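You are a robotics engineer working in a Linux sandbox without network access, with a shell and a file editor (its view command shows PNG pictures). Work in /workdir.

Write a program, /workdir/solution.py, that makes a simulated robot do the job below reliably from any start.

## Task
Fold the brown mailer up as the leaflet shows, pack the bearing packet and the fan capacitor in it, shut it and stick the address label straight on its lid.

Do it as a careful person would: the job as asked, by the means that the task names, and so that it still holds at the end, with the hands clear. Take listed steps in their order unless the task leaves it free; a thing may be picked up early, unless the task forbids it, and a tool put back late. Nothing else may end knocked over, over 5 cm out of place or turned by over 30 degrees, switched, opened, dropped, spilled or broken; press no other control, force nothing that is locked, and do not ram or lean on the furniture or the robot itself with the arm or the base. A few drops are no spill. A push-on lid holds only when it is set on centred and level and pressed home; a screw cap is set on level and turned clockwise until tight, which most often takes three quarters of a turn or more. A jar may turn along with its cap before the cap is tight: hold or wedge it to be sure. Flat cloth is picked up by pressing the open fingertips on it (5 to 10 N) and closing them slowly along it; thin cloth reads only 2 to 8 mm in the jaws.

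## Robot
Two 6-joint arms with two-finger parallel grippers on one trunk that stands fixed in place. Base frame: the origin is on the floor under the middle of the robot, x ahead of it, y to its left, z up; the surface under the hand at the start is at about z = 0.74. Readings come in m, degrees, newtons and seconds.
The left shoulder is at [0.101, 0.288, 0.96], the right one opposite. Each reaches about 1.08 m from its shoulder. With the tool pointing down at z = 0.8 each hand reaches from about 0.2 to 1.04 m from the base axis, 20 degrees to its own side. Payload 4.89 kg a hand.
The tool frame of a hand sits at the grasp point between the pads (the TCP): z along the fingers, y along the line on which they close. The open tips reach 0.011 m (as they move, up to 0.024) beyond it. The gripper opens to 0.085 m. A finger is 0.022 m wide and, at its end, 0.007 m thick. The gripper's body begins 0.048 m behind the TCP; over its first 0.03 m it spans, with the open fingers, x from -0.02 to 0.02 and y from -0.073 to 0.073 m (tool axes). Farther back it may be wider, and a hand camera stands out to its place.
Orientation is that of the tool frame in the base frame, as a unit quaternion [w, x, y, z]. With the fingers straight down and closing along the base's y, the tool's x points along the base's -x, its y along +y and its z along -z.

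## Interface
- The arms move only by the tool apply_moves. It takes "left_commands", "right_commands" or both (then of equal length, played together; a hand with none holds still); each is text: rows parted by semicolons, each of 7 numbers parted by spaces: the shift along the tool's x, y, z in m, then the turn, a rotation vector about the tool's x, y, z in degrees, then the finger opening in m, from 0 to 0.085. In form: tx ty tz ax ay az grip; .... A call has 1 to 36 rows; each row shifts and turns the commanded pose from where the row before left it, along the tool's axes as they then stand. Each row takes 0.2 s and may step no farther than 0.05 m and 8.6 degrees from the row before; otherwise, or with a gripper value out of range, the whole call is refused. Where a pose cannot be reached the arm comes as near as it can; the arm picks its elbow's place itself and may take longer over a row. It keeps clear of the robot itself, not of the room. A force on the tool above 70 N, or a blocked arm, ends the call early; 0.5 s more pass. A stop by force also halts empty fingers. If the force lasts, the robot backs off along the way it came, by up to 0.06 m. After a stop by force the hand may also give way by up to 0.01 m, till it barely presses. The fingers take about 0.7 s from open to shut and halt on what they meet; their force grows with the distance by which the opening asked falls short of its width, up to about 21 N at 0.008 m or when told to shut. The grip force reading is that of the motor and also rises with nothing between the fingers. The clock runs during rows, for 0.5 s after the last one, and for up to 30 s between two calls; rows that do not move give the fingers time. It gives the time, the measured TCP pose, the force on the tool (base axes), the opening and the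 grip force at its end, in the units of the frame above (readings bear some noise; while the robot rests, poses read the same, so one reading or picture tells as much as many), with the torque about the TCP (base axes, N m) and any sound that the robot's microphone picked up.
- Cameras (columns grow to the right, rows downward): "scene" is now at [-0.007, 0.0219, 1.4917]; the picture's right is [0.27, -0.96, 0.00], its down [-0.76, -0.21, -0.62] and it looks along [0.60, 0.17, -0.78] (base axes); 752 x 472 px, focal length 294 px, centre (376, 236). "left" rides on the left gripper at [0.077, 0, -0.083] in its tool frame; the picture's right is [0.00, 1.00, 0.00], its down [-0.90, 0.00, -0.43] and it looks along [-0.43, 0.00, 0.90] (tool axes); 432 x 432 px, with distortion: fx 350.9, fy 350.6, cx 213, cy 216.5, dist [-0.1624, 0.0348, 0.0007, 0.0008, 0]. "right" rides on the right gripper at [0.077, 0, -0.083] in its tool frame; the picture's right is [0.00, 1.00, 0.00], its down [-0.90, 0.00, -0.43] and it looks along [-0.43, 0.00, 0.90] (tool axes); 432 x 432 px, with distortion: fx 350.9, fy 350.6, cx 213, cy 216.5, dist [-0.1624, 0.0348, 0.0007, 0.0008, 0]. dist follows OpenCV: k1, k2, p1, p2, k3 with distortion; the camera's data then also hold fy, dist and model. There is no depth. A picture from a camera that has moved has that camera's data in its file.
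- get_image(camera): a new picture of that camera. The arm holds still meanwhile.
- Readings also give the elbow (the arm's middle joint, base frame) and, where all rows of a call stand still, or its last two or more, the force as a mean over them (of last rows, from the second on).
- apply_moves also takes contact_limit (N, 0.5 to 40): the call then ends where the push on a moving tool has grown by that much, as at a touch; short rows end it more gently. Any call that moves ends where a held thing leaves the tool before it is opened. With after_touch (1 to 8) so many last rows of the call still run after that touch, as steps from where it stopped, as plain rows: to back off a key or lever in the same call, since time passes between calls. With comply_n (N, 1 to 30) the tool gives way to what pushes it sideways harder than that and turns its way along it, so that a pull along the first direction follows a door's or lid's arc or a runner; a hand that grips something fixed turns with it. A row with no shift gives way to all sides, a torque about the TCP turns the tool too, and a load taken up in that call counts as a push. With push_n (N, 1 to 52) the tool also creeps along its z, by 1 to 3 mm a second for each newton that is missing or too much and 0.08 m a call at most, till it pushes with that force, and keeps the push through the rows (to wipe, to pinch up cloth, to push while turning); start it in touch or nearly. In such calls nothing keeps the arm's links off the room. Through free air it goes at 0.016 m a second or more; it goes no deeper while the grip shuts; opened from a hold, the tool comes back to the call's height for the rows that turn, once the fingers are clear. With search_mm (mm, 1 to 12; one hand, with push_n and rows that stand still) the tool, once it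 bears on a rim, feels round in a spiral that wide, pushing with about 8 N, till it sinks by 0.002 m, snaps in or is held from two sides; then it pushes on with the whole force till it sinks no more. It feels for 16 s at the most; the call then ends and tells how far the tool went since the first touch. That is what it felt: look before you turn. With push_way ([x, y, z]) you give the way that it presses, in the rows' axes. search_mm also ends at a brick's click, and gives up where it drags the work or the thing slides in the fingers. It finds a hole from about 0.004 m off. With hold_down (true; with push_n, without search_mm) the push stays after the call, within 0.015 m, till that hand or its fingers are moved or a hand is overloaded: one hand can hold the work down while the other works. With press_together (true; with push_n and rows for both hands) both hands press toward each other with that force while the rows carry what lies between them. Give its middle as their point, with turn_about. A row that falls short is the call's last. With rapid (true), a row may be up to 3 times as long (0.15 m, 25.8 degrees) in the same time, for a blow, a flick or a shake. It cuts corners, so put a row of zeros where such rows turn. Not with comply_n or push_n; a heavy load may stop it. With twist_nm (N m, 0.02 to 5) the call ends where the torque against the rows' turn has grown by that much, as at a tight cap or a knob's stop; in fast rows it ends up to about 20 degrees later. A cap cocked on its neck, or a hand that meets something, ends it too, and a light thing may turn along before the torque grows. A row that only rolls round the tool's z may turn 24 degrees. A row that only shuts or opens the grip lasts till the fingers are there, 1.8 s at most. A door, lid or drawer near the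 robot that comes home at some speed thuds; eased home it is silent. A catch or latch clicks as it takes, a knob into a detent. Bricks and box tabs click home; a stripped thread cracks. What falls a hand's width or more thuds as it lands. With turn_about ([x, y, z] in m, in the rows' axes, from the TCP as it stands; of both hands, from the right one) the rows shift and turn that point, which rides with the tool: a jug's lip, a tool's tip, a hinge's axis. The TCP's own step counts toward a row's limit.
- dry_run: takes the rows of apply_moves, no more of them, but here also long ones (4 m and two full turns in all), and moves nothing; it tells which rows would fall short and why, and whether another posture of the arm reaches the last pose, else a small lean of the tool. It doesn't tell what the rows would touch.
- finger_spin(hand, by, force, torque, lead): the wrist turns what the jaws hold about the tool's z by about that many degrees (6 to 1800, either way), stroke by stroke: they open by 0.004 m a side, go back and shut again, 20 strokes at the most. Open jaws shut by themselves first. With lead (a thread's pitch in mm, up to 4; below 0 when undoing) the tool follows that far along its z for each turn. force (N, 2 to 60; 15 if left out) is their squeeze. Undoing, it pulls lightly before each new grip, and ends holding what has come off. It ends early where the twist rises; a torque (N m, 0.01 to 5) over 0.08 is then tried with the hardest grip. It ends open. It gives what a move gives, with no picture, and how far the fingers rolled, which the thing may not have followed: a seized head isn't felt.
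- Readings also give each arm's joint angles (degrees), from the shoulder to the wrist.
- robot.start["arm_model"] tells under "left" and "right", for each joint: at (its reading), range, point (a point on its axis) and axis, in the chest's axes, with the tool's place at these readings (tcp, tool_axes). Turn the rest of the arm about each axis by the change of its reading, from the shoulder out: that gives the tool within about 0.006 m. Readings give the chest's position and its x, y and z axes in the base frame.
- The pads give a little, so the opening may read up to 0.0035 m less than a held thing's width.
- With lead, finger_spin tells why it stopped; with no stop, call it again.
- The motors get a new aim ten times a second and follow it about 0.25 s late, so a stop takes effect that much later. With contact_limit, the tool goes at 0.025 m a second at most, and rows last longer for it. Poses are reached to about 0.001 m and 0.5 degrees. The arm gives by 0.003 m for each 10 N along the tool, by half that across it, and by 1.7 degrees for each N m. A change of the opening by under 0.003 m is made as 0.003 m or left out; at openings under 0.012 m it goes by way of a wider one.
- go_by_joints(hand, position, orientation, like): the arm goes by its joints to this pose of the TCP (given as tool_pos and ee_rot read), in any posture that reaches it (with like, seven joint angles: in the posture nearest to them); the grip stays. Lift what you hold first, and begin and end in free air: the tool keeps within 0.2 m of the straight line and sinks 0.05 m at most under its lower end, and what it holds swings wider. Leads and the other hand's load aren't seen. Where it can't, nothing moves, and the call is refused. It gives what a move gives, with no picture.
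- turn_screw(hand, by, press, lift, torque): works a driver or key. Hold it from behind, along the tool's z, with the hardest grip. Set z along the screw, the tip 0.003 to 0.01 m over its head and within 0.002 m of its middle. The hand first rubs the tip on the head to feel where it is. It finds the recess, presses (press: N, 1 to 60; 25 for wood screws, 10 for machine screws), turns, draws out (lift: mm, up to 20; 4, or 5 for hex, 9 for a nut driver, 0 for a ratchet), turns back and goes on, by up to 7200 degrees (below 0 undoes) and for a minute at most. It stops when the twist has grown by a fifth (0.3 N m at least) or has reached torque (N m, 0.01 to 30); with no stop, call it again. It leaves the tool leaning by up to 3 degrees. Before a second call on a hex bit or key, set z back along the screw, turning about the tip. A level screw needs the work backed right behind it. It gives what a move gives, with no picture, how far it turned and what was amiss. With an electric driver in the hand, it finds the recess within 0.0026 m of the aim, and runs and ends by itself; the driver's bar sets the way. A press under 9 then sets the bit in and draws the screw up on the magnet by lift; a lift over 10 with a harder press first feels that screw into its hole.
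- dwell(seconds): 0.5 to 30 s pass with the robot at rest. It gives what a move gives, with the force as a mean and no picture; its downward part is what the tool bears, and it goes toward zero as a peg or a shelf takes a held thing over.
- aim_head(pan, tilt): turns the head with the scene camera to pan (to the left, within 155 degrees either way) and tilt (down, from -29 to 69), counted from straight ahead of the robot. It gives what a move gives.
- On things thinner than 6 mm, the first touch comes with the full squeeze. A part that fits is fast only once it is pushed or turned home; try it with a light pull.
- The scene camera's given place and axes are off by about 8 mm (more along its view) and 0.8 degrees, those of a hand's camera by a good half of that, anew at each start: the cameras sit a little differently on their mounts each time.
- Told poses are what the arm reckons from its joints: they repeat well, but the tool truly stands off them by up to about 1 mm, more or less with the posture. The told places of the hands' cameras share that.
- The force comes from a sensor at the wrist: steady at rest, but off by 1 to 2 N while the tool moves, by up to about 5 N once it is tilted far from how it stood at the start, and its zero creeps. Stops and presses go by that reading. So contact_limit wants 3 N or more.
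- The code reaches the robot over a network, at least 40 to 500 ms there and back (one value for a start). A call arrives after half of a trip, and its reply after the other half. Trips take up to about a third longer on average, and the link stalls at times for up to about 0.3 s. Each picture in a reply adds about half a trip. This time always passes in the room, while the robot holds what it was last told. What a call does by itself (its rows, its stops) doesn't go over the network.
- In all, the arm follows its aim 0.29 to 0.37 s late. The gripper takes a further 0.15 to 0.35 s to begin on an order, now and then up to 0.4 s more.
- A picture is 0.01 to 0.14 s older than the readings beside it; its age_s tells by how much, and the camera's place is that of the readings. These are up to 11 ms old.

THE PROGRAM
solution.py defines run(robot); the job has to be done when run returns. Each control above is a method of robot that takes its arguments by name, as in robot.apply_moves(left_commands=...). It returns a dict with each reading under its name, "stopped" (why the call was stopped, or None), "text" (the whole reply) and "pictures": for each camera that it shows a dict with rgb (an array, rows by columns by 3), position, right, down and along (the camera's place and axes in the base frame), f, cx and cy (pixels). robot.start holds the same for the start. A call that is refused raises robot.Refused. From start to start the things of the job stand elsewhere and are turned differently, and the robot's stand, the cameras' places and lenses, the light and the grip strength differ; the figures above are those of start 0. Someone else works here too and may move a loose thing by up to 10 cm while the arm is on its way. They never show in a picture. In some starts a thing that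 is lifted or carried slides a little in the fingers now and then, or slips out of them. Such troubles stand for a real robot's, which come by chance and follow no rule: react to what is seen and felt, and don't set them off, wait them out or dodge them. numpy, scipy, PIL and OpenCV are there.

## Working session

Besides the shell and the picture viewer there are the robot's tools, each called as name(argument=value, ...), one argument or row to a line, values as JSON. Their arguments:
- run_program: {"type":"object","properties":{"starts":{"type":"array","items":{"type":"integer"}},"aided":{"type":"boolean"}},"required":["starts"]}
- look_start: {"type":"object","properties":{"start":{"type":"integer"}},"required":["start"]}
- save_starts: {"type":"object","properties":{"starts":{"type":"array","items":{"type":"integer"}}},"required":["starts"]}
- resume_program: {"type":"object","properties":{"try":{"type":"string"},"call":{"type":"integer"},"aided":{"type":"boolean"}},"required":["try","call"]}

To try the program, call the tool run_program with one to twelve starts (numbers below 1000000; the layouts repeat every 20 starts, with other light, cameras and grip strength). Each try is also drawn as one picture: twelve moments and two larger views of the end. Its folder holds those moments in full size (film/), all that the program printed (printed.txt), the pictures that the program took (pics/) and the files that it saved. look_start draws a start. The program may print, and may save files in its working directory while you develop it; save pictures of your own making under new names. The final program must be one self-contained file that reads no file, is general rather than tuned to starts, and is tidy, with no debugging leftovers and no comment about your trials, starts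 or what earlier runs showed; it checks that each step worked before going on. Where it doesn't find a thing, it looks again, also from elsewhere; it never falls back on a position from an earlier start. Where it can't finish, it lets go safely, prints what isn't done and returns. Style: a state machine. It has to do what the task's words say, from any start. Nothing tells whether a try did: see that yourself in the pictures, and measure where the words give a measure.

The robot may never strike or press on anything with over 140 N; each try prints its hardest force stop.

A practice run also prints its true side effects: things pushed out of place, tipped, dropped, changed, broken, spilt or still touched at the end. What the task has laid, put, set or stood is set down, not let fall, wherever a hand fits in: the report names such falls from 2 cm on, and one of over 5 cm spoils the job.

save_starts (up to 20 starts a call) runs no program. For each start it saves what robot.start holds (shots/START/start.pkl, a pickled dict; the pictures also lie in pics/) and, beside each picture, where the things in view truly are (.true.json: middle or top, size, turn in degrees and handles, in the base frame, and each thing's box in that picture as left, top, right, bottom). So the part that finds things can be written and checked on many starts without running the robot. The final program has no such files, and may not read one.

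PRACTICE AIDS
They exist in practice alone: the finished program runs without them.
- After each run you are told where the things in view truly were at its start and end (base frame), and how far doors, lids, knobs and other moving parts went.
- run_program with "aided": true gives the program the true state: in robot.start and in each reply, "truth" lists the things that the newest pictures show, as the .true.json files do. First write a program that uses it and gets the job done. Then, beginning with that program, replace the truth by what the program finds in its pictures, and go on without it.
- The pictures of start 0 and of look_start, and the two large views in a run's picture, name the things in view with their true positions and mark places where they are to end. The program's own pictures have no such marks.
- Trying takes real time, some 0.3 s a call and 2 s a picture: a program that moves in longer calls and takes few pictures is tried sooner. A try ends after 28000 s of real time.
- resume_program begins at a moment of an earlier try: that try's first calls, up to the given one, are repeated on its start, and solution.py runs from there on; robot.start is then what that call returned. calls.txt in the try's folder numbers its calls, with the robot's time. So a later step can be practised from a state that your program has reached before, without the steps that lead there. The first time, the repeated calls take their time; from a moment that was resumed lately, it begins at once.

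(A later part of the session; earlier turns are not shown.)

```bash
cd /workdir; ls; wc -l dev/src/*.py; cat dev/mk; cat dev/hook.py | head -80
```

```text
dev
pics
runs
shots
solution.py
start0
  190 dev/src/a_geometry.py
  236 dev/src/b_vision.py
  176 dev/src/c_arms.py
  161 dev/src/d_plan.py
  859 dev/src/e_job.py
 1622 total
#!/bin/bash
# mk [clean|resume-state-file [experiment.py]]: builds solution.py
cd /workdir; cat dev/src/*.py > solution.py
if [ "$1" != clean ]; then cat dev/hook.py >> solution.py; [ -n "$1" ] && echo "_RESUME='$(realpath $1)'" >> solution.py; [ -n "$2" ] && cat $2 >> solution.py; fi
python3 -m pyflakes solution.py 2>/dev/null | head; python3 -c "exec(open('/workdir/solution.py').read())"


# ================================================================ DEV HOOK
import pickle, sys, os, traceback
_SH={'front wall':'F','back wall':'B','lid':'lid','tuck flap':'tuck','left outer wall':'Lo','left wall top':'Lt','left inner wall':'Li','right outer wall':'Ro','right wall top':'Rt','right inner wall':'Ri','left front ear':'eLF','right front ear':'eRF','left back ear':'eLB','right back ear':'eRB','left lid wing':'wL','right lid wing':'wR'}
_KEY={'F':'front','B':'back','lid':'lid','tuck':'tuck'}
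for _s,_n in((1,'L'),(-1,'R')): _KEY.update({_n+'o':('outer',_s),_n+'t':('top',_s),_n+'i':('inner',_s),'e'+_n+'F':('front ear',_s),'e'+_n+'B':('back ear',_s),'w'+_n:('wing',_s)})
class _D: n=0;job=None;T={};last={};pics=0
def _log(*a):
    with open('log.txt','a') as f: print(*a,file=f)
def _f(v,n=0): return ','.join(f'{x:.{n}f}' for x in v)
def _truth(name):
    t=_D.T.get(name)
    return None if t is None else dict(x=1000*t['centre'][0],y=1000*t['centre'][1],z=1000*t['centre'][2]-740,yaw=t['yaw'],tilt=t.get('tilt',0))
def _tang(): return {_SH[k[13:]]:t['now'] for k,t in _D.T.items() if k[13:] in _SH and 'now' in t}
_call0=Arms.call
def _call(self,control,**a):
    r=_call0(self,control,**a);_D.n+=1
    for t in r.get('truth') or []: _D.T[t['name']]=t
    st=[f for f in traceback.extract_stack()[:-1] if f.name not in('call','move','travel','wait','look','rise','bear_down','go_over','touch','descend','carry','confirm_mailer','<listcomp>','_call')]
    o=f"#{_D.n} [{self.reading['clock']:.0f}] {st[-1].name}:{st[-1].lineno}"
    if control=='dry_run': _log(o,'dry',r['text'][:80]);return r
    if control=='get_image':
        c=a['camera'];p=r['pictures'][c];_D.pics+=1
        pickle.dump((c,p,dict(_D.T),_D.job.mounts[c].copy(),st[-1].name),open(f'p{_D.n:04d}.pkl','wb'));cv2.imwrite(f'p{_D.n:04d}.png',p['rgb'][:,:,::-1])
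        _log(o,'pic',c);return r
    fr=Frame.of(_D.job.mailer) if _D.job.mailer else BASE
    for s in SIDES:
        F=self.force(s)@fr.axes
        if HAND[s]+'_commands' in a or np.linalg.norm(F)>5:
            P=self.pose(s);o+=f" {HAND[s][0]}:{_f(fr.local(P.point+P.axes[:,2]*finger_length(max(P.grip,0))),1)} F={_f(F)}"+(f" w={P.grip:.1f}" if P.grip>0.3 else '')
    if r['stopped']: o+=' STOP '+r['stopped'][:70]
    if r.get('heard'): o+=' HEARD '+r['heard']
    if 'out of reach' in r['text'] or 'short' in r['text']: o+=' SHORT '+' '.join(l for l in r['text'].split('\n') if 'out of reach' in l or 'short' in l)[:160]
    ch=[]
    for k,v in _tang().items():
        if abs(v-_D.last.get(k,0))>1.5: ch.append(f'{k}={v:.0f}');_D.last[k]=v
    for n in('brown mailer','bearing packet','fan capacitor','label feeder','address label'):
        t=_truth(n)
        if t:
            v=vec(t['x'],t['y'],t['z'],t['yaw'],t['tilt'])
            if n not in _D.last or np.abs(v-_D.last[n]).max()>1.5: ch.append(f"{n.split()[-1]}@{_f(v)}");_D.last[n]=v
    _log(o+(' | '+' '.join(ch) if ch else ''))
    with open('texts.txt','a') as f: print(o,'\n',r['text'],file=f)
    return r
Arms.call=_call
_init0=Job.__init__
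def _init(self,robot):
    _init0(self,robot);_D.job=self
    for t in robot.start.get('truth') or []: _D.T[t['name']]=t
Job.__init__=_init

def _err(st):
    t=_truth('brown mailer');A=_tang()
    if t is None or not st: return ''
    return 'err '+_f((st['x']-t['x'],st['y']-t['y'],wrap(st['yaw']-t['yaw']-90)),1)+' '+' '.join(f"{k}={st.get(_KEY[k],0):.0f}/{A[k]:.0f}" for k in _KEY if k in A and abs(st.get(_KEY[k],0)-A[k])>2.5)
_fm0=Job.find_mailer
def _fm(self,views):
    try: _fm0(self,views)
    finally: _log(f'   SEEN agree={agreement(MAILER,views,self.mailer):.2f} depth={self.depth:.1f} y={self.mailer["y"]:.0f} yaw={self.mailer["yaw"]:.1f}',_err(self.mailer) or ' '.join(f"{k}={self.mailer[v]:.0f}" for k,v in _KEY.items() if v in self.mailer))
Job.find_mailer=_fm
def _seen(fn,get):
    f0=getattr(Job,fn)
    def f(self,*a):
        try: return f0(self,*a)
        finally:
            n,st,off=get(self,*a);t=_truth(n)
            if st: _log(f'   SEEN {fn} {n}',_f((st['x'],st['y'],st['yaw']),1),'err '+_f((st['x']-t['x'],st['y']-t['y'],wrap(st['yaw']-t['yaw']-off,90)),1) if t and fn!='pick' else '')
    setattr(Job,fn,f)
_seen('find_label',lambda j:('address label',j.label,90))
_seen('look_closely',lambda j,s,n:(n,j.goods.get(n),0))
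_seen('pick',lambda j,s,n:(n,j.goods.get(n),0))
_h0=Job.look_at_held_label
def _h(self,s,t):
    r=_h0(self,s,t);_log('   SEEN held label',r);return r
Job.look_at_held_label=_h
_k0=Job.find_stuck_label
def _k(self):
    r=_k0(self);t=_truth('address label');m=_truth('brown mailer')
    _log('   SEEN stuck label',_f(self.frame.place_of(r),1),'true '+_f(Frame(m['x'],m['y'],m['yaw']+90).place_of({**t,'yaw':t['yaw']+90}),1) if t else '');return r
```

```bash
cd /workdir; cat dev/src/e_job.py
```

```text
# ---------------------------------------------------------------- the job

BASE = Frame()
HAND_CAMERA_ERROR = (4, 4, 5, 0.5, 0.5, 0.5, 0.5)
SCENE_CAMERA_ERROR = (8, 8, 12, 0.8, 0.8, 0.8, 0.5)
PLACE_SPREAD = {"x": 20, "y": 20, "yaw": 10}
SKIM_HEIGHT, GRIP_HEIGHT, CARRY_HEIGHT = 1.2, 8.0, 85.0
LABEL_HEIGHT, LABEL_PLACE = 70.0, -21.0
EARS = [(name, side) for side in SIDES for name in ("front ear", "back ear")]


def lid_point(slope, out, v=0.0, below=0.0):
    """A point `out` from the lid's hinge and `below` its plane, with the lid at a slope over the opening."""
    return LID_HINGE + vec(-out * cos(slope) - below * sin(slope), v, out * sin(slope) - below * cos(slope))


class Job:
    """A state machine. Each state is a method that returns the name of the next."""

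    MOST_VISITS, MOST_TROUBLES = 12, 5

    def __init__(self, robot):
        self.arms = Arms(robot)
        self.mounts = {camera: np.zeros(7) for camera in ("scene", "left", "right")}
        chest = 1000 * np.array(robot.start["chest position"])
        self.shoulders = {side: chest + 1000 * np.array(robot.start["arm_model"][HAND[side]]["point"][0])
                          for side in SIDES}
        self.state = "survey"
        self.visits, self.troubles = Counter(), Counter()
        self.table = None
        self.site = None
        self.mailer = None
        self.goods = {}
        self.locked = set()
        self.packed = set()
        self.label = None
        self.stationed = False
        self.pressed_home = False
        self.label_grip = None
        self.labelled = False

    def run(self):
        while self.state != "done":
            self.visits[self.state] += 1
            stuck = self.state != "inspect" and self.visits[self.state] > self.MOST_VISITS
            if stuck or self.troubles[self.state] >= self.MOST_TROUBLES:
                print(f"Gave up at '{self.state}'. Not done: {', '.join(self.left_to_do())}.")
                break
            try:
                self.state = getattr(self, self.state)()
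            except Trouble as trouble:
                print(f"{self.state}: {trouble}")
                self.troubles[self.state] += 1
                self.let_go()
                self.state = "inspect" if self.label else "survey"
        self.release_label()
        self.let_go()

    def left_to_do(self):
        parts = {"folding": len(self.locked) == 2, **{f"packing the {name}": name in self.packed for name in GOODS},
                 "shutting": self.is_shut(), "labelling": self.labelled}
        return [part for part, done in parts.items() if not done]

    def let_go(self):
        """Frees both hands and takes them out of the way."""
        for action in (self.loosen, self.stand_aside):
            try:
                action()
            except Trouble as trouble:
                print(f"letting go: {trouble}")

    def loosen(self):
        for side in SIDES:
            self.arms.resume_from_reading(side)
        self.arms.move({side: [Pose(grip=min(self.arms.width(side) + 14, OPEN), rows=4)] for side in SIDES})
        self.arms.rise(SIDES, 30)

    # ------------------------------------------------------------ looking

    @property
    def frame(self):
        return Frame.of(self.mailer)

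    @property
    def depth(self):
        """How far the middle of the mailer's bottom lies behind the table's edge."""
        return self.table.place_of(self.mailer)[0]

    def angle(self, hinge):
        return self.mailer.get(hinge, 0.0)

    def is_shut(self):
        return self.pressed_home and self.angle("tuck") > 65 and self.slope < 12

    def look(self, *cameras):
        return [View(self.arms.call("get_image", camera=camera)["pictures"][camera], self.mounts[camera])
                for camera in cameras]

    def go_over(self, poses, slack=150):
        """Takes hands to poses by a way that leads over everything on the table."""
        ways = {}
        for side, pose in poses.items():
            here = self.arms.point(side)
            height = TABLE + (275 if self.mailer and self.angle("back") > 10 and not self.is_shut() else 170)
            ways[side] = [Pose(vec(*here[:2], max(here[2], height)))] if here[2] < height - 5 else []
            ways[side] += [pose._replace(point=vec(*pose.point[:2], max(pose.point[2], height))), pose._replace(rows=2)]
        self.arms.travel(ways, slack=slack)

    def stand_aside(self, sides=SIDES):
        self.go_over({side: tip(BASE, (480, side * 520, 290), lean(), OPEN) for side in sides})

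    def descend(self, poses):
        """Lowers open hands round something, and stops short if a fingertip comes down on it."""
        for side in poses:
            self.arms.resume_from_reading(side)
        self.arms.move({side: [pose] for side, pose in poses.items()}, step=4, contact_limit=8)

    def view_mailer(self):
        """Pictures of the mailer from the front and from both sides."""
        self.go_over({side: gaze(self.frame, vec(15, 0, 50), 430, -side * 90, 38) for side in SIDES})
        return self.look("scene", "left", "right")

    def find_mailer(self, views):
        """Brings the mailer's place and angles up to date, also if it has been moved."""
        spreads = {**PLACE_SPREAD, **{hinge: 6 for hinge in MAILER.panels if abs(self.angle(hinge)) > 1}}
        if "back" in spreads:
            spreads.update(lid=10, tuck=6)
        if self.is_shut():
            spreads = PLACE_SPREAD
            self.mailer.update(front=90, back=90, lid=90, tuck=90)
        state = fit(MAILER, views, self.mailer, spreads)
        if agreement(MAILER, views, state) < 0.55:
            guess = search(MAILER, views, self.mailer, grid(140, 140, 10), np.arange(-45, 46, 5), 9)
            state = max(state, fit(MAILER, views, guess, spreads), key=lambda each: agreement(MAILER, views, each))
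        if max(agreement(MAILER, [view], state, 2.5) for view in views) < 0.45:
            raise Trouble("the mailer is not to be seen as expected")
        self.mailer = state

    def confirm_mailer(self):
        """A last look from where the hands are, before they go down to the mailer."""
        before = self.frame
        self.find_mailer(self.look("scene", "left", "right"))
        if np.abs(before.place_of(self.mailer)).max() > 12:
            raise Trouble("the mailer has been moved")

    def check_fold(self, angles):
        """Looks whether hinges have come to the expected angles, or only part of the way."""
        views = self.view_mailer()
        spreads = {**PLACE_SPREAD, **dict.fromkeys(angles, 10)}
        states = [fit(MAILER, views, {**self.mailer, **{hinge: self.angle(hinge) + share * (angle - self.angle(hinge))
                                                        for hinge, angle in angles.items()}}, spreads, (14, 10, 6, 4, 3))
                  for share in (1, 0.75, 0.5, 0)]
        scores = vec(*(coverage(MAILER, views, state) for state in states))
        self.mailer = states[np.argmax(scores + abs(scores[0]) * vec(0.01, 0, 0, 0))]
        self.find_mailer(views)
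        return self.next_step()

    def find_good(self, name):
        """Spots a good on the table; if the head's camera does not show it, the hands' cameras look too."""
        shape = GOODS[name].shape
        state = spot(shape, self.look("scene"), self.table)
        for side, across in itertools.product(SIDES, (150, 450)):
            if state is None:
                self.stand_aside([-side])
                self.go_over({side: gaze(self.table, vec(200, side * across, 0), 520, 0, 15)})
                state = spot(shape, self.look(HAND[side], "scene"), self.table)
        if state is None:
            raise Trouble(f"the {name} is not to be seen")
        self.goods[name] = state

    def find_label(self):
        """Looks for the label where it was last seen, and else on all that stands on the table."""
        if self.label and self.look_for_label(self.label):
            return
        islands = sorted(self.survey_site().islands(), key=lambda state: np.hypot(state["x"], state["y"]))
        if not any(self.look_for_label(state) for state in islands if np.hypot(state["x"], state["y"]) < 1100):
            raise Trouble("the label is not to be seen")

    def look_for_label(self, near):
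        """Tells whether the label lies near a place. Its u points away from its free end, which faces the robot."""
        side = self.nearest_hand(near)
        self.go_over({side: gaze(Frame(near["x"], near["y"]), LABEL_HEIGHT * UP, 330, 0, 25)})
        views = self.look(HAND[side])
        state = search(LABEL, views, {**near, "z": LABEL_HEIGHT}, grid(120, 120, 5), np.arange(0, 180, 6), 4)
        state = fit(LABEL, views, state, PLACE_SPREAD)
        if agreement(LABEL, views, state, 2) < 0.5:
            return False
        self.label = {**state, "yaw": wrap(state["yaw"], 180)}
        return True

    def survey_site(self):
        self.stand_aside()
        views = self.look("scene", "left", "right")
        self.find_mailer(views[:1])
        for name in GOODS.keys() - self.packed:
            state = spot(GOODS[name].shape, views, self.table)
            if state:
                self.goods[name] = fit(GOODS[name].shape, views, state, PLACE_SPREAD, (4, 3, 3))
            else:
                self.find_good(name)
        return Site(self.table, views, self.mailer, {name: self.goods[name] for name in GOODS.keys() - self.packed})

    # ------------------------------------------------------------ states: finding the way

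    def survey(self):
        """Finds the blank, sets the cameras right by it, and finds the table's edge."""
        self.stand_aside()
        if self.visits["survey"] > 1:
            self.arms.call("aim_head", pan=20 * (-1) ** self.visits["survey"], tilt=50)
        views = self.look("scene")
        state = search(MAILER, views, BASE.state(650), grid(300, 450, 25), np.arange(0, 360, 10), 18)
        state = search(MAILER, views, state, grid(24, 24, 6), np.arange(-9, 10, 3), 7)
        middle = Frame(*Frame.of(state).point(BALANCE * ALONG)[:2])
        for outward, distance, yaw, tilt in ((170, 380, 60, 5), (130, 330, 0, 15), (0, 480, -75, 25)):
            self.go_over({side: gaze(middle, vec(-30, side * outward, 0), distance, side * yaw, tilt) for side in SIDES})
            views += self.look("left", "right")
        errors = []
        for camera, mount in self.mounts.items():
            mount[:] = 0
            errors.append((mount, SCENE_CAMERA_ERROR if camera == "scene" else HAND_CAMERA_ERROR))
        state = fit(MAILER, views, state, PLACE_SPREAD, (30, 20, 12, 8, 5, 4, 3, 3), errors)
        if agreement(MAILER, views, state) < 0.55:
            raise Trouble("the blank is not to be seen")
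        edge = search(TABLE_EDGE, views[:1], middle.state(-170), grid(200, 0, 4), np.arange(-20, 21), 8)
        edge = fit(TABLE_EDGE, views, edge, {"x": 20, "yaw": 5})
        if agreement(TABLE_EDGE, views, edge) < 0.3:
            raise Trouble("the table's edge is not to be seen")
        self.mailer = state
        self.table = Frame.of(edge)
        self.find_label()
        return "bring_to_edge"

    def inspect(self):
        try:
            self.find_mailer(self.view_mailer())
        except Trouble:
            self.stand_aside()
            views = self.look("scene")
            self.mailer = search(MAILER, views, self.mailer, grid(300, 400, 16), np.arange(-60, 61, 10), 12)
            self.find_mailer(views)
            self.find_mailer(self.view_mailer())
        return self.next_step()

    def next_step(self):
        """The first step of the job that is not yet done."""
        if len(self.locked) < 2:
            at_edge = abs(self.depth - OVERHANG_DEPTH) < 4 and abs(wrap(self.mailer["yaw"] - self.table.yaw)) < 1.2
            if self.angle("back") < 10 and not at_edge:
                return "bring_to_edge"
            if not self.locked:
                if self.angle("back") < 79:
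                    return "fold_back_wall"
                if self.angle("front") < 79:
                    return "fold_front_wall"
                if min(map(self.angle, EARS)) < 65:
                    return "fold_ears"
            return "fold_side_wall"
        if self.slope > 70 and (self.depth < BOX_DEPTH - 15 or len(self.packed) == len(GOODS) and not self.stationed):
            return "move_box"
        if len(self.packed) < len(GOODS):
            return "pack"
        if not self.is_shut():
            trapped = self.slope < 62 and min(self.angle(("wing", side)) for side in SIDES) > 75
            return "shut_lid" if trapped else "fold_wings"
        if not self.labelled:
            return "lay_label" if self.label_grip else "peel_label"
        return "press_label"

    # ------------------------------------------------------------ states: sliding the blank to the edge

    def bring_to_edge(self):
        """Slides the blank, a stroke at a time, till it juts over the edge with its lid away from it."""
        site = self.site = self.survey_site()
        u, v, yaw = self.table.place_of(self.mailer)
        pushable = abs(yaw) < 15 and CORNER[1] * abs(sin(yaw)) - 4 < u - OVERHANG_DEPTH < 115
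        if pushable and folding_room(site, site.goods, vec(v))[0] > 0 and abs(self.mailer["y"] - 40) < 175:
            goal = np.linspace((u, v, yaw), (OVERHANG_DEPTH - PLAY, v, 0), 12)
            self.slide(PUSH, [self.table.state(*place) for place in goal])
            return "inspect"
        for count in range(len(site.goods), -1, -1):
            for staying in itertools.combinations(site.goods, count):
                strokes = plan_slide(site, self.mailer, staying, self.shoulders)
                if strokes and count < len(site.goods):
                    self.park(min(site.goods.keys() - staying, key=lambda name: site.goods[name]["x"]), site, strokes)
                elif strokes:
                    self.slide(*strokes[0])
                if strokes:
                    return "bring_to_edge"
        raise Trouble("there is no room to turn the blank")

    def slide(self, cage, states):
        """Sets the fingertips into two corners of the blank and leads it through these states."""
        arms = self.arms
        axes = lean(yaw=0 if abs(cage.easy) < 90 else 180)

        def fingers(state, side, height, gap=0.0, rows=1):
            corner = cage.corners[side]
            return tip(Frame.of(state), corner + gap * np.sign(corner) + height * UP, axes, rows=rows)

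        self.go_over({side: fingers(self.mailer, side, 50, 4) for side in SIDES}, slack=6)
        self.confirm_mailer()
        arms.travel({side: [fingers(self.mailer, side, 8, 4, 3)] for side in SIDES})
        heights = dict.fromkeys(SIDES, SKIM_HEIGHT)
        for side in SIDES:
            if self.table.local(arms.point(side))[0] > 0 and arms.touch(side, fingers(self.mailer, side, -4, 4), 3):
                heights[side] += arms.point(side)[2] - fingers(self.mailer, side, 0).point[2]
        arms.move({side: [fingers(self.mailer, side, heights[side], 4, 2),
< truncated lines 310-580 >
...tate["x"], state["y"], wrap(state["yaw"] + 90 + side * 20, GOODS[name].period) - side * 20)

    @staticmethod
    def gripping(name, frame, place, spare=None, rows=1):
        """The pose of a hand round a good that stands at a place, opened by `spare` more than its length."""
        good = GOODS[name]
        pose = tip(frame, place + GRIP_HEIGHT * UP, lean(good.lean), good.length, rows=rows)
        return pose._replace(grip=None if spare is None else good.length + spare)

    def pick(self, side, name):
        """Grips a good across its length and lifts it a little."""
        arms, shape = self.arms, GOODS[name].shape

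        def over(z, spare, rows=1):
            return self.gripping(name, self.grip_frame(side, name), z * UP, spare, rows)

        self.go_over({side: over(55, 24)}, slack=6)
        views = self.look(HAND[side])
        state = fit(shape, views, self.goods[name], PLACE_SPREAD, (20, 12, 8, 5))
        if agreement(shape, views, state, 3) < 0.3:
            raise Trouble(f"the {name} is not where it was")
        self.goods[name] = state
        arms.travel({side: [over(26, 24, 2)]})
        self.descend({side: over(0, 24)})
        arms.move({side: [over(0, 8, 2), over(0, -9, 5)]})
        self.carry(side, name, [over(15, None, 3)])

    def holds(self, side, name):
        return abs(self.arms.width(side) - GOODS[name].length) < 5

    def carry(self, side, name, way):
        """Takes a good along a way, and checks at each bend that it is still in the fingers."""
        for pose in way:
            if self.holds(side, name):
                self.arms.travel({side: [pose]}, step=25)
        if not self.holds(side, name):
            raise Trouble(f"the {name} is not in the fingers")

    def carry_over(self, side, name, frame, place):
        """Carries a good to above a place, over the box's walls and round its upright lid."""
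        goal = self.gripping(name, frame, vec(*place[:2], CARRY_HEIGHT), rows=2)
        start, end = (self.frame.local(point) for point in (self.arms.point(side), goal.point))
        bends = [start[:2]]
        if self.locked:
            outer, order = (start, 1) if abs(start[1]) + start[0] > abs(end[1]) + end[0] else (end, -1)
            flank = np.copysign(max(abs(outer[1]), 270), outer[1])
            round_lid = [(outer[0], flank), (-30, flank)] if outer[0] > -30 else []
            bends += (round_lid + [(-30, 0)])[::order]
        way = [Pose(self.frame.point((*bend, end[2])), goal.axes if index else None) for index, bend in enumerate(bends)]
        self.carry(side, name, way + [goal])

    def set_down(self, side, name, frame, place, shove=0.0):
        """Lowers a good onto a place till it touches, slides it on along u by `shove` and lets it go."""
        arms = self.arms
        self.carry(side, name, [self.gripping(name, frame, place + 28 * UP, rows=5)])
        touched = arms.touch(side, self.gripping(name, frame, place - 4 * UP))
        if touched and arms.point(side)[2] > self.gripping(name, frame, place).point[2] + 12:
            raise Trouble(f"the {name} came down on something")
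        arms.move({side: [Pose(arms.point(side) + frame.axes @ (shove, 0, 0.7)),
                          Pose(grip=GOODS[name].length + 9.0, rows=4)]}, step=3)
        self.goods[name] = frame.state(place[0] + shove, place[1], 90)
        arms.rise([side], 110)

    def put_on_table(self, side, name, frame):
        self.carry_over(side, name, frame, np.zeros(3))
        self.set_down(side, name, frame, np.zeros(3))

    def stow(self, side, name):
        berth = vec(*GOODS[name].berth, CARD)
        self.carry_over(side, name, self.frame, berth)
        self.confirm_mailer()
        self.carry(side, name, [self.gripping(name, self.frame, vec(*berth[:2], BOX_TOP + 10))])
        self.set_down(side, name, self.frame, berth, GOODS[name].shove)

    # ------------------------------------------------------------ states: shutting

    @property
    def slope(self):
        """The angle between the lid and the box's opening."""
        return 180 - self.angle("back") - self.angle("lid")

    def fold_wings(self):
        """Pinches both wings, folds them in and lowers the lid till the side walls trap them."""
        arms, start = self.arms, self.slope

        def on_wing(side, slope, angle, grip, out=80, rows=1):
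            place = lid_point(slope, out, side * (WING_HINGE + 30 * cos(angle)), 30 * sin(angle))
            return tip(self.frame, place, lean_out(side, slope - 90, 0, angle - 90), max(grip, CARD), rows=rows)._replace(grip=grip)

        wings = {side: self.angle(("wing", side)) + 3 for side in SIDES}
        self.go_over({side: on_wing(side, start, wings[side], 30, 150) for side in SIDES}, slack=6)
        arms.travel({side: [on_wing(side, start, wings[side], 30)] for side in SIDES}, step=15)
        arms.move({side: [on_wing(side, start, wings[side], 0, rows=6)] for side in SIDES})
        if not all(1.5 < arms.width(side) < 5 for side in SIDES):
            raise Trouble("the wings are not in the fingers")
        arms.move({side: [on_wing(side, max(start, 75), angle, 0) for angle in np.linspace(wings[side], 95, 19)]
                   for side in SIDES})
        arms.move({side: [on_wing(side, slope, 95 if slope > 45 else 91, 0) for slope in np.linspace(max(start, 75), 33, 13)]
                   for side in SIDES})
        arms.wait(6)
        arms.move({side: [on_wing(side, 33, 91, 14, out, 4) for out in (80, 135, 160)] for side in SIDES})
        arms.travel({side: [tip(self.frame, vec(-80, side * 170, 200), lean_out(side, -25, 15))] for side in SIDES})
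        return self.check_fold({"lid": 37, ("wing", LEFT): 87, ("wing", RIGHT): 87})

    def shut_lid(self):
        """Bends the tuck flap, guides it in behind the front wall and presses the lid home."""
        if self.slope > 28:
            self.bend_tuck(LEFT)
            self.guide_tuck(RIGHT)
        else:
            self.go_over({RIGHT: self.on_lid(RIGHT, 40)})
        self.press_lid(RIGHT)
        return self.check_fold({"lid": 180 - self.angle("back"), "tuck": 90})

    def on_lid(self, side, slope, gap=0.0):
        axes, normal = lean_out(side, 25, 15, -90), vec(sin(slope), 0, cos(slope))
        return tip(self.frame, lid_point(slope, 80, side * 40, -CARD / 2 - gap - tip_radius(axes, normal)), axes)

    def bend_tuck(self, side):
        """Pushes the tuck flap's edge toward the lid's hinge, with the other hand behind the box."""
        arms, frame = self.arms, self.frame
        backing = lean_out(-side, 25, 45)
        behind = vec(HALF_DEPTH + CARD / 2 + tip_radius(backing, ALONG), 0, 56)
        start, bent = self.slope, self.angle("tuck")

        def on_edge(slope, bend, gap=0.0):
            edge = lid_point(slope, LID + TUCK * cos(bend), below=TUCK * sin(bend))
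            tilt = np.interp(bend, (0, 6, 22, 48, 75, 108), (0, 0, 8, 22, 36, 50))
            return tip(frame, edge, lean(slope + 7 - tilt), 40, at=(-PAD_HALF_WIDTH - gap, 0, -16))

        self.go_over({side: tip(frame, vec(-110, side * 60, 260), lean(10), 40),
                      -side: tip(frame, vec(60, -side * 170, 200), lean_out(-side, 10, 30))})
        arms.travel({side: [on_edge(start, bent, 40), on_edge(start, bent, 10)._replace(rows=3)],
                     -side: [tip(frame, vec(110, -side * 100, 130), backing), tip(frame, behind + 15 * ALONG, backing),
                             tip(frame, behind, backing, rows=4)]})
        free = arms.force(side)
        chord = frame.axes @ vec(-cos(start), 0, sin(start))
        for gap in np.arange(7.5, -12, -1.5):
            arms.move({side: [on_edge(start, bent, gap)]})
            if (arms.force(side) - free) @ chord > (5 if bent < 20 else 2):
                break
        else:
            raise Trouble("the tuck flap's edge is not to be felt")
        path = ((48, 3), (42, 4), (37, 6), (39, 22), (41, 35), (42, 48), (42, 60), (42, 75), (41, 90), (40, 100), (39, 108))
        arms.move({side: [on_edge(slope, bend, gap * max(0, 1 - bend / 90) - 0.5) for slope, bend in path if bend > bent]},
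                  step=5)
        arms.wait(3)

    def guide_tuck(self, side):
        """Lowers the lid while the other hand's finger, on the front wall, serves as a shoehorn."""
        arms, frame = self.arms, self.frame

        def shoehorn(tilt, u=-55.0, z=61.0, rows=1):
            return tip(frame, vec(u, 0, z), lean(tilt), 40, at=(-PAD_HALF_WIDTH, 0, 0), rows=rows)

        arms.move({-side: [shoehorn(-2, z=70, rows=4), shoehorn(-2, rows=4)]})
        arms.travel({side: [tip(frame, vec(110, side * 40, 130), lean_out(side, 25, 35, -20)),
                            self.on_lid(side, 50, 25), self.on_lid(side, 45)]})
        for slope, tilt in ((35, -4), (28, -8), (20, -12), (12, -12)):
            arms.move({side: [self.on_lid(side, slope)], -side: [shoehorn(tilt)]}, step=4)
            if np.linalg.norm(arms.force(side)) > 25:
                raise Trouble("the tuck flap jams")
        arms.move({-side: [shoehorn(-12, -68, 72, 4), tip(frame, vec(-110, -side * 60, 140), lean(-10), 40)]})

    def press_lid(self, side):
        """Presses the lid down till it stops, and feels whether that is level with the walls."""
        arms = self.arms
        arms.move({side: [self.on_lid(side, slope) for slope in (12, 6, 2)]}, step=3)
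        arms.touch(side, self.on_lid(side, -8), 6)
        self.pressed_home = arms.point(side)[2] < self.on_lid(side, -1).point[2]
        arms.wait(5)
        arms.move({side: [self.on_lid(side, 8), self.on_lid(side, 30)]}, step=5)

    # ------------------------------------------------------------ states: labelling

    @staticmethod
    def pinching(side, turn):
        """The axes of a hand with one finger above the label's end and one below, turned in the label's plane."""
        return rotation(vec(sin(30), 0, cos(30)) * turn) @ lean_out(side, -60, 0, -90)

    def peel_label(self):
        """Peels the label off its feeder by its free end, from straight ahead if the arm has room for that."""
        self.find_label()
        arms, frame, side = self.arms, Frame.of(self.label), self.nearest_hand(self.label)

        def at(u, z, grip, rows=1):
            return tip(frame, vec(u, 0, z), self.pinching(side, turn), grip, rows=rows)

        for turn in side * vec(0, 15, 28, -28):
            if arms.can_follow(side, [at(-100, 200, 34), at(-100, 120, 34), at(-70, 70, 34), at(-29, 75, 34)]):
                break
        self.go_over({side: at(-90, 130, 34)}, slack=6)
        if agreement(LABEL, self.look(HAND[side]), self.label, 4) < 0.3:
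            raise Trouble("the label has been moved")
        arms.travel({side: [at(-62, 75, 34, 3), at(-29, 75, 34, 8)]})
        arms.move({side: [at(-29, 75, grip, 2) for grip in (28, 22, 16, 10, 0, 0, 0)]})
        self.label_grip = side, turn
        arms.kept_shut.add(side)
        arms.move({side: [at(-29, 84, 0, 5), at(-35, 112, 0, 10), at(-60, 160, 0, 8)]})
        return "lay_label"

    def look_at_held_label(self, side, turn):
        """Holds the label over the lid. Tells the hand's turn that sets it straight, and its shift in the fingers."""
        for yaw, tilt in ((90, 12), (120, 30), (90, 45)):
            frame, pinch = self.frame, vec(-15, LABEL_PLACE, 130)
            self.go_over({side: tip(frame, pinch, self.pinching(side, turn)),
                          -side: gaze(frame, vec(15, LABEL_PLACE, 110), 280, side * yaw, tilt)})
            views = self.look(HAND[-side])
            hanging = {**frame.state(*pinch[:2]), "z": pinch[2], "pitch": LABEL_DROOP}
            state = search(HELD_LABEL, views, hanging, grid(20, 20, 4), (0,), 4)
            state = fit(HELD_LABEL, views, state, {"x": 10, "y": 10, "pitch": 5, "label": 10}, (20, 12, 8, 5, 4, 3))
            if agreement(HELD_LABEL, views, state, 2.5) > 0.45:
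                self.find_mailer(views)
                u, v, _ = frame.place_of(state) - pinch * (1, 1, 0)
                return turn - state["label"], rotation(-UP * state["label"]) @ vec(u / cos(LABEL_DROOP), v, 0)
        self.release_label()
        raise Trouble("the label is not in the fingers")

    def release_label(self):
        self.label_grip = None
        self.arms.kept_shut.clear()

    def lay_label(self):
        """Sets the label's far end on the lid, pins it with the other hand and draws the fingers off it."""
        side = self.label_grip[0]
        turn, shift = self.look_at_held_label(*self.label_grip)
        arms, frame = self.arms, self.frame
        pressing, free = lean_out(-side, 15, 15, -90), LABEL_FREE - 1 + shift[0]

        def at(z, grip=0.0, back=0.0, rows=3):
            z += 0.1 * abs(turn)
            u = 45 - np.sqrt(free ** 2 - min(z - BOX_TOP, 0.75 * free) ** 2) - back
            return tip(frame, vec(u, LABEL_PLACE - shift[1], z), self.pinching(side, turn), grip, rows=rows)

        def on_lid(z):
            return tip(frame, vec(25, LABEL_PLACE, z + tip_radius(pressing, UP)), pressing)

        arms.travel({side: [at(z) for z in (130, 120, 110, 100, 90, 80, 75)]})
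        arms.travel({-side: [tip(frame, vec(50, LABEL_PLACE - side * 30, 170), pressing), on_lid(BOX_TOP + 8)]})
        arms.touch(-side, on_lid(BOX_TOP - 8))
        self.release_label()
        self.labelled = True
        arms.move({side: [at(78, 8, 0, 4), at(78, 8, 12, 4), at(78, 8, 30, 6), at(100, 8, 70, 6)]})
        arms.rise([-side], 30)
        self.stand_aside([side])
        return "press_label"

    def find_stuck_label(self):
        """The label's place on the lid."""
        views = self.view_mailer()
        self.find_mailer(views)
        state = {**self.frame.state(0, LABEL_PLACE), "z": BOX_TOP - 1}
        state = search(STUCK_LABEL, views[1:], state, grid(40, 40, 4), np.arange(-30, 31, 5), 4)
        state = fit(STUCK_LABEL, views[1:], state, PLACE_SPREAD)
        if agreement(STUCK_LABEL, views[1:], state, 2.5) < 0.5:
            self.labelled = False
            raise Trouble("the label is not on the lid")
        return state

    def press_label(self):
        """Dabs the label on all over, and checks how it lies."""
        arms, frame = self.arms, Frame.of(self.find_stuck_label())

        def over(u, z, grip, rows=1):
            return tip(frame, vec(u, 0, BOX_TOP + z), lean(), grip, rows=rows)

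        self.stand_aside([RIGHT])
        self.go_over({LEFT: over(36, 25, 10)})
        for grip, u in itertools.product((10, 42), (36, 18, 0, -18, -36)):
            arms.travel({LEFT: [over(u, 6, grip, 4)]})
            arms.touch(LEFT, over(u, -9, grip))
            arms.rise([LEFT], 10)
        skew = self.frame.place_of(self.find_stuck_label())[2]
        if abs(skew) > 5:
            print(f"The label is stuck on, but {abs(skew):.0f} degrees off straight.")
        return "done" if self.check_fold({"lid": 90}) == "press_label" else "inspect"


def run(robot):
    Job(robot).run()
```

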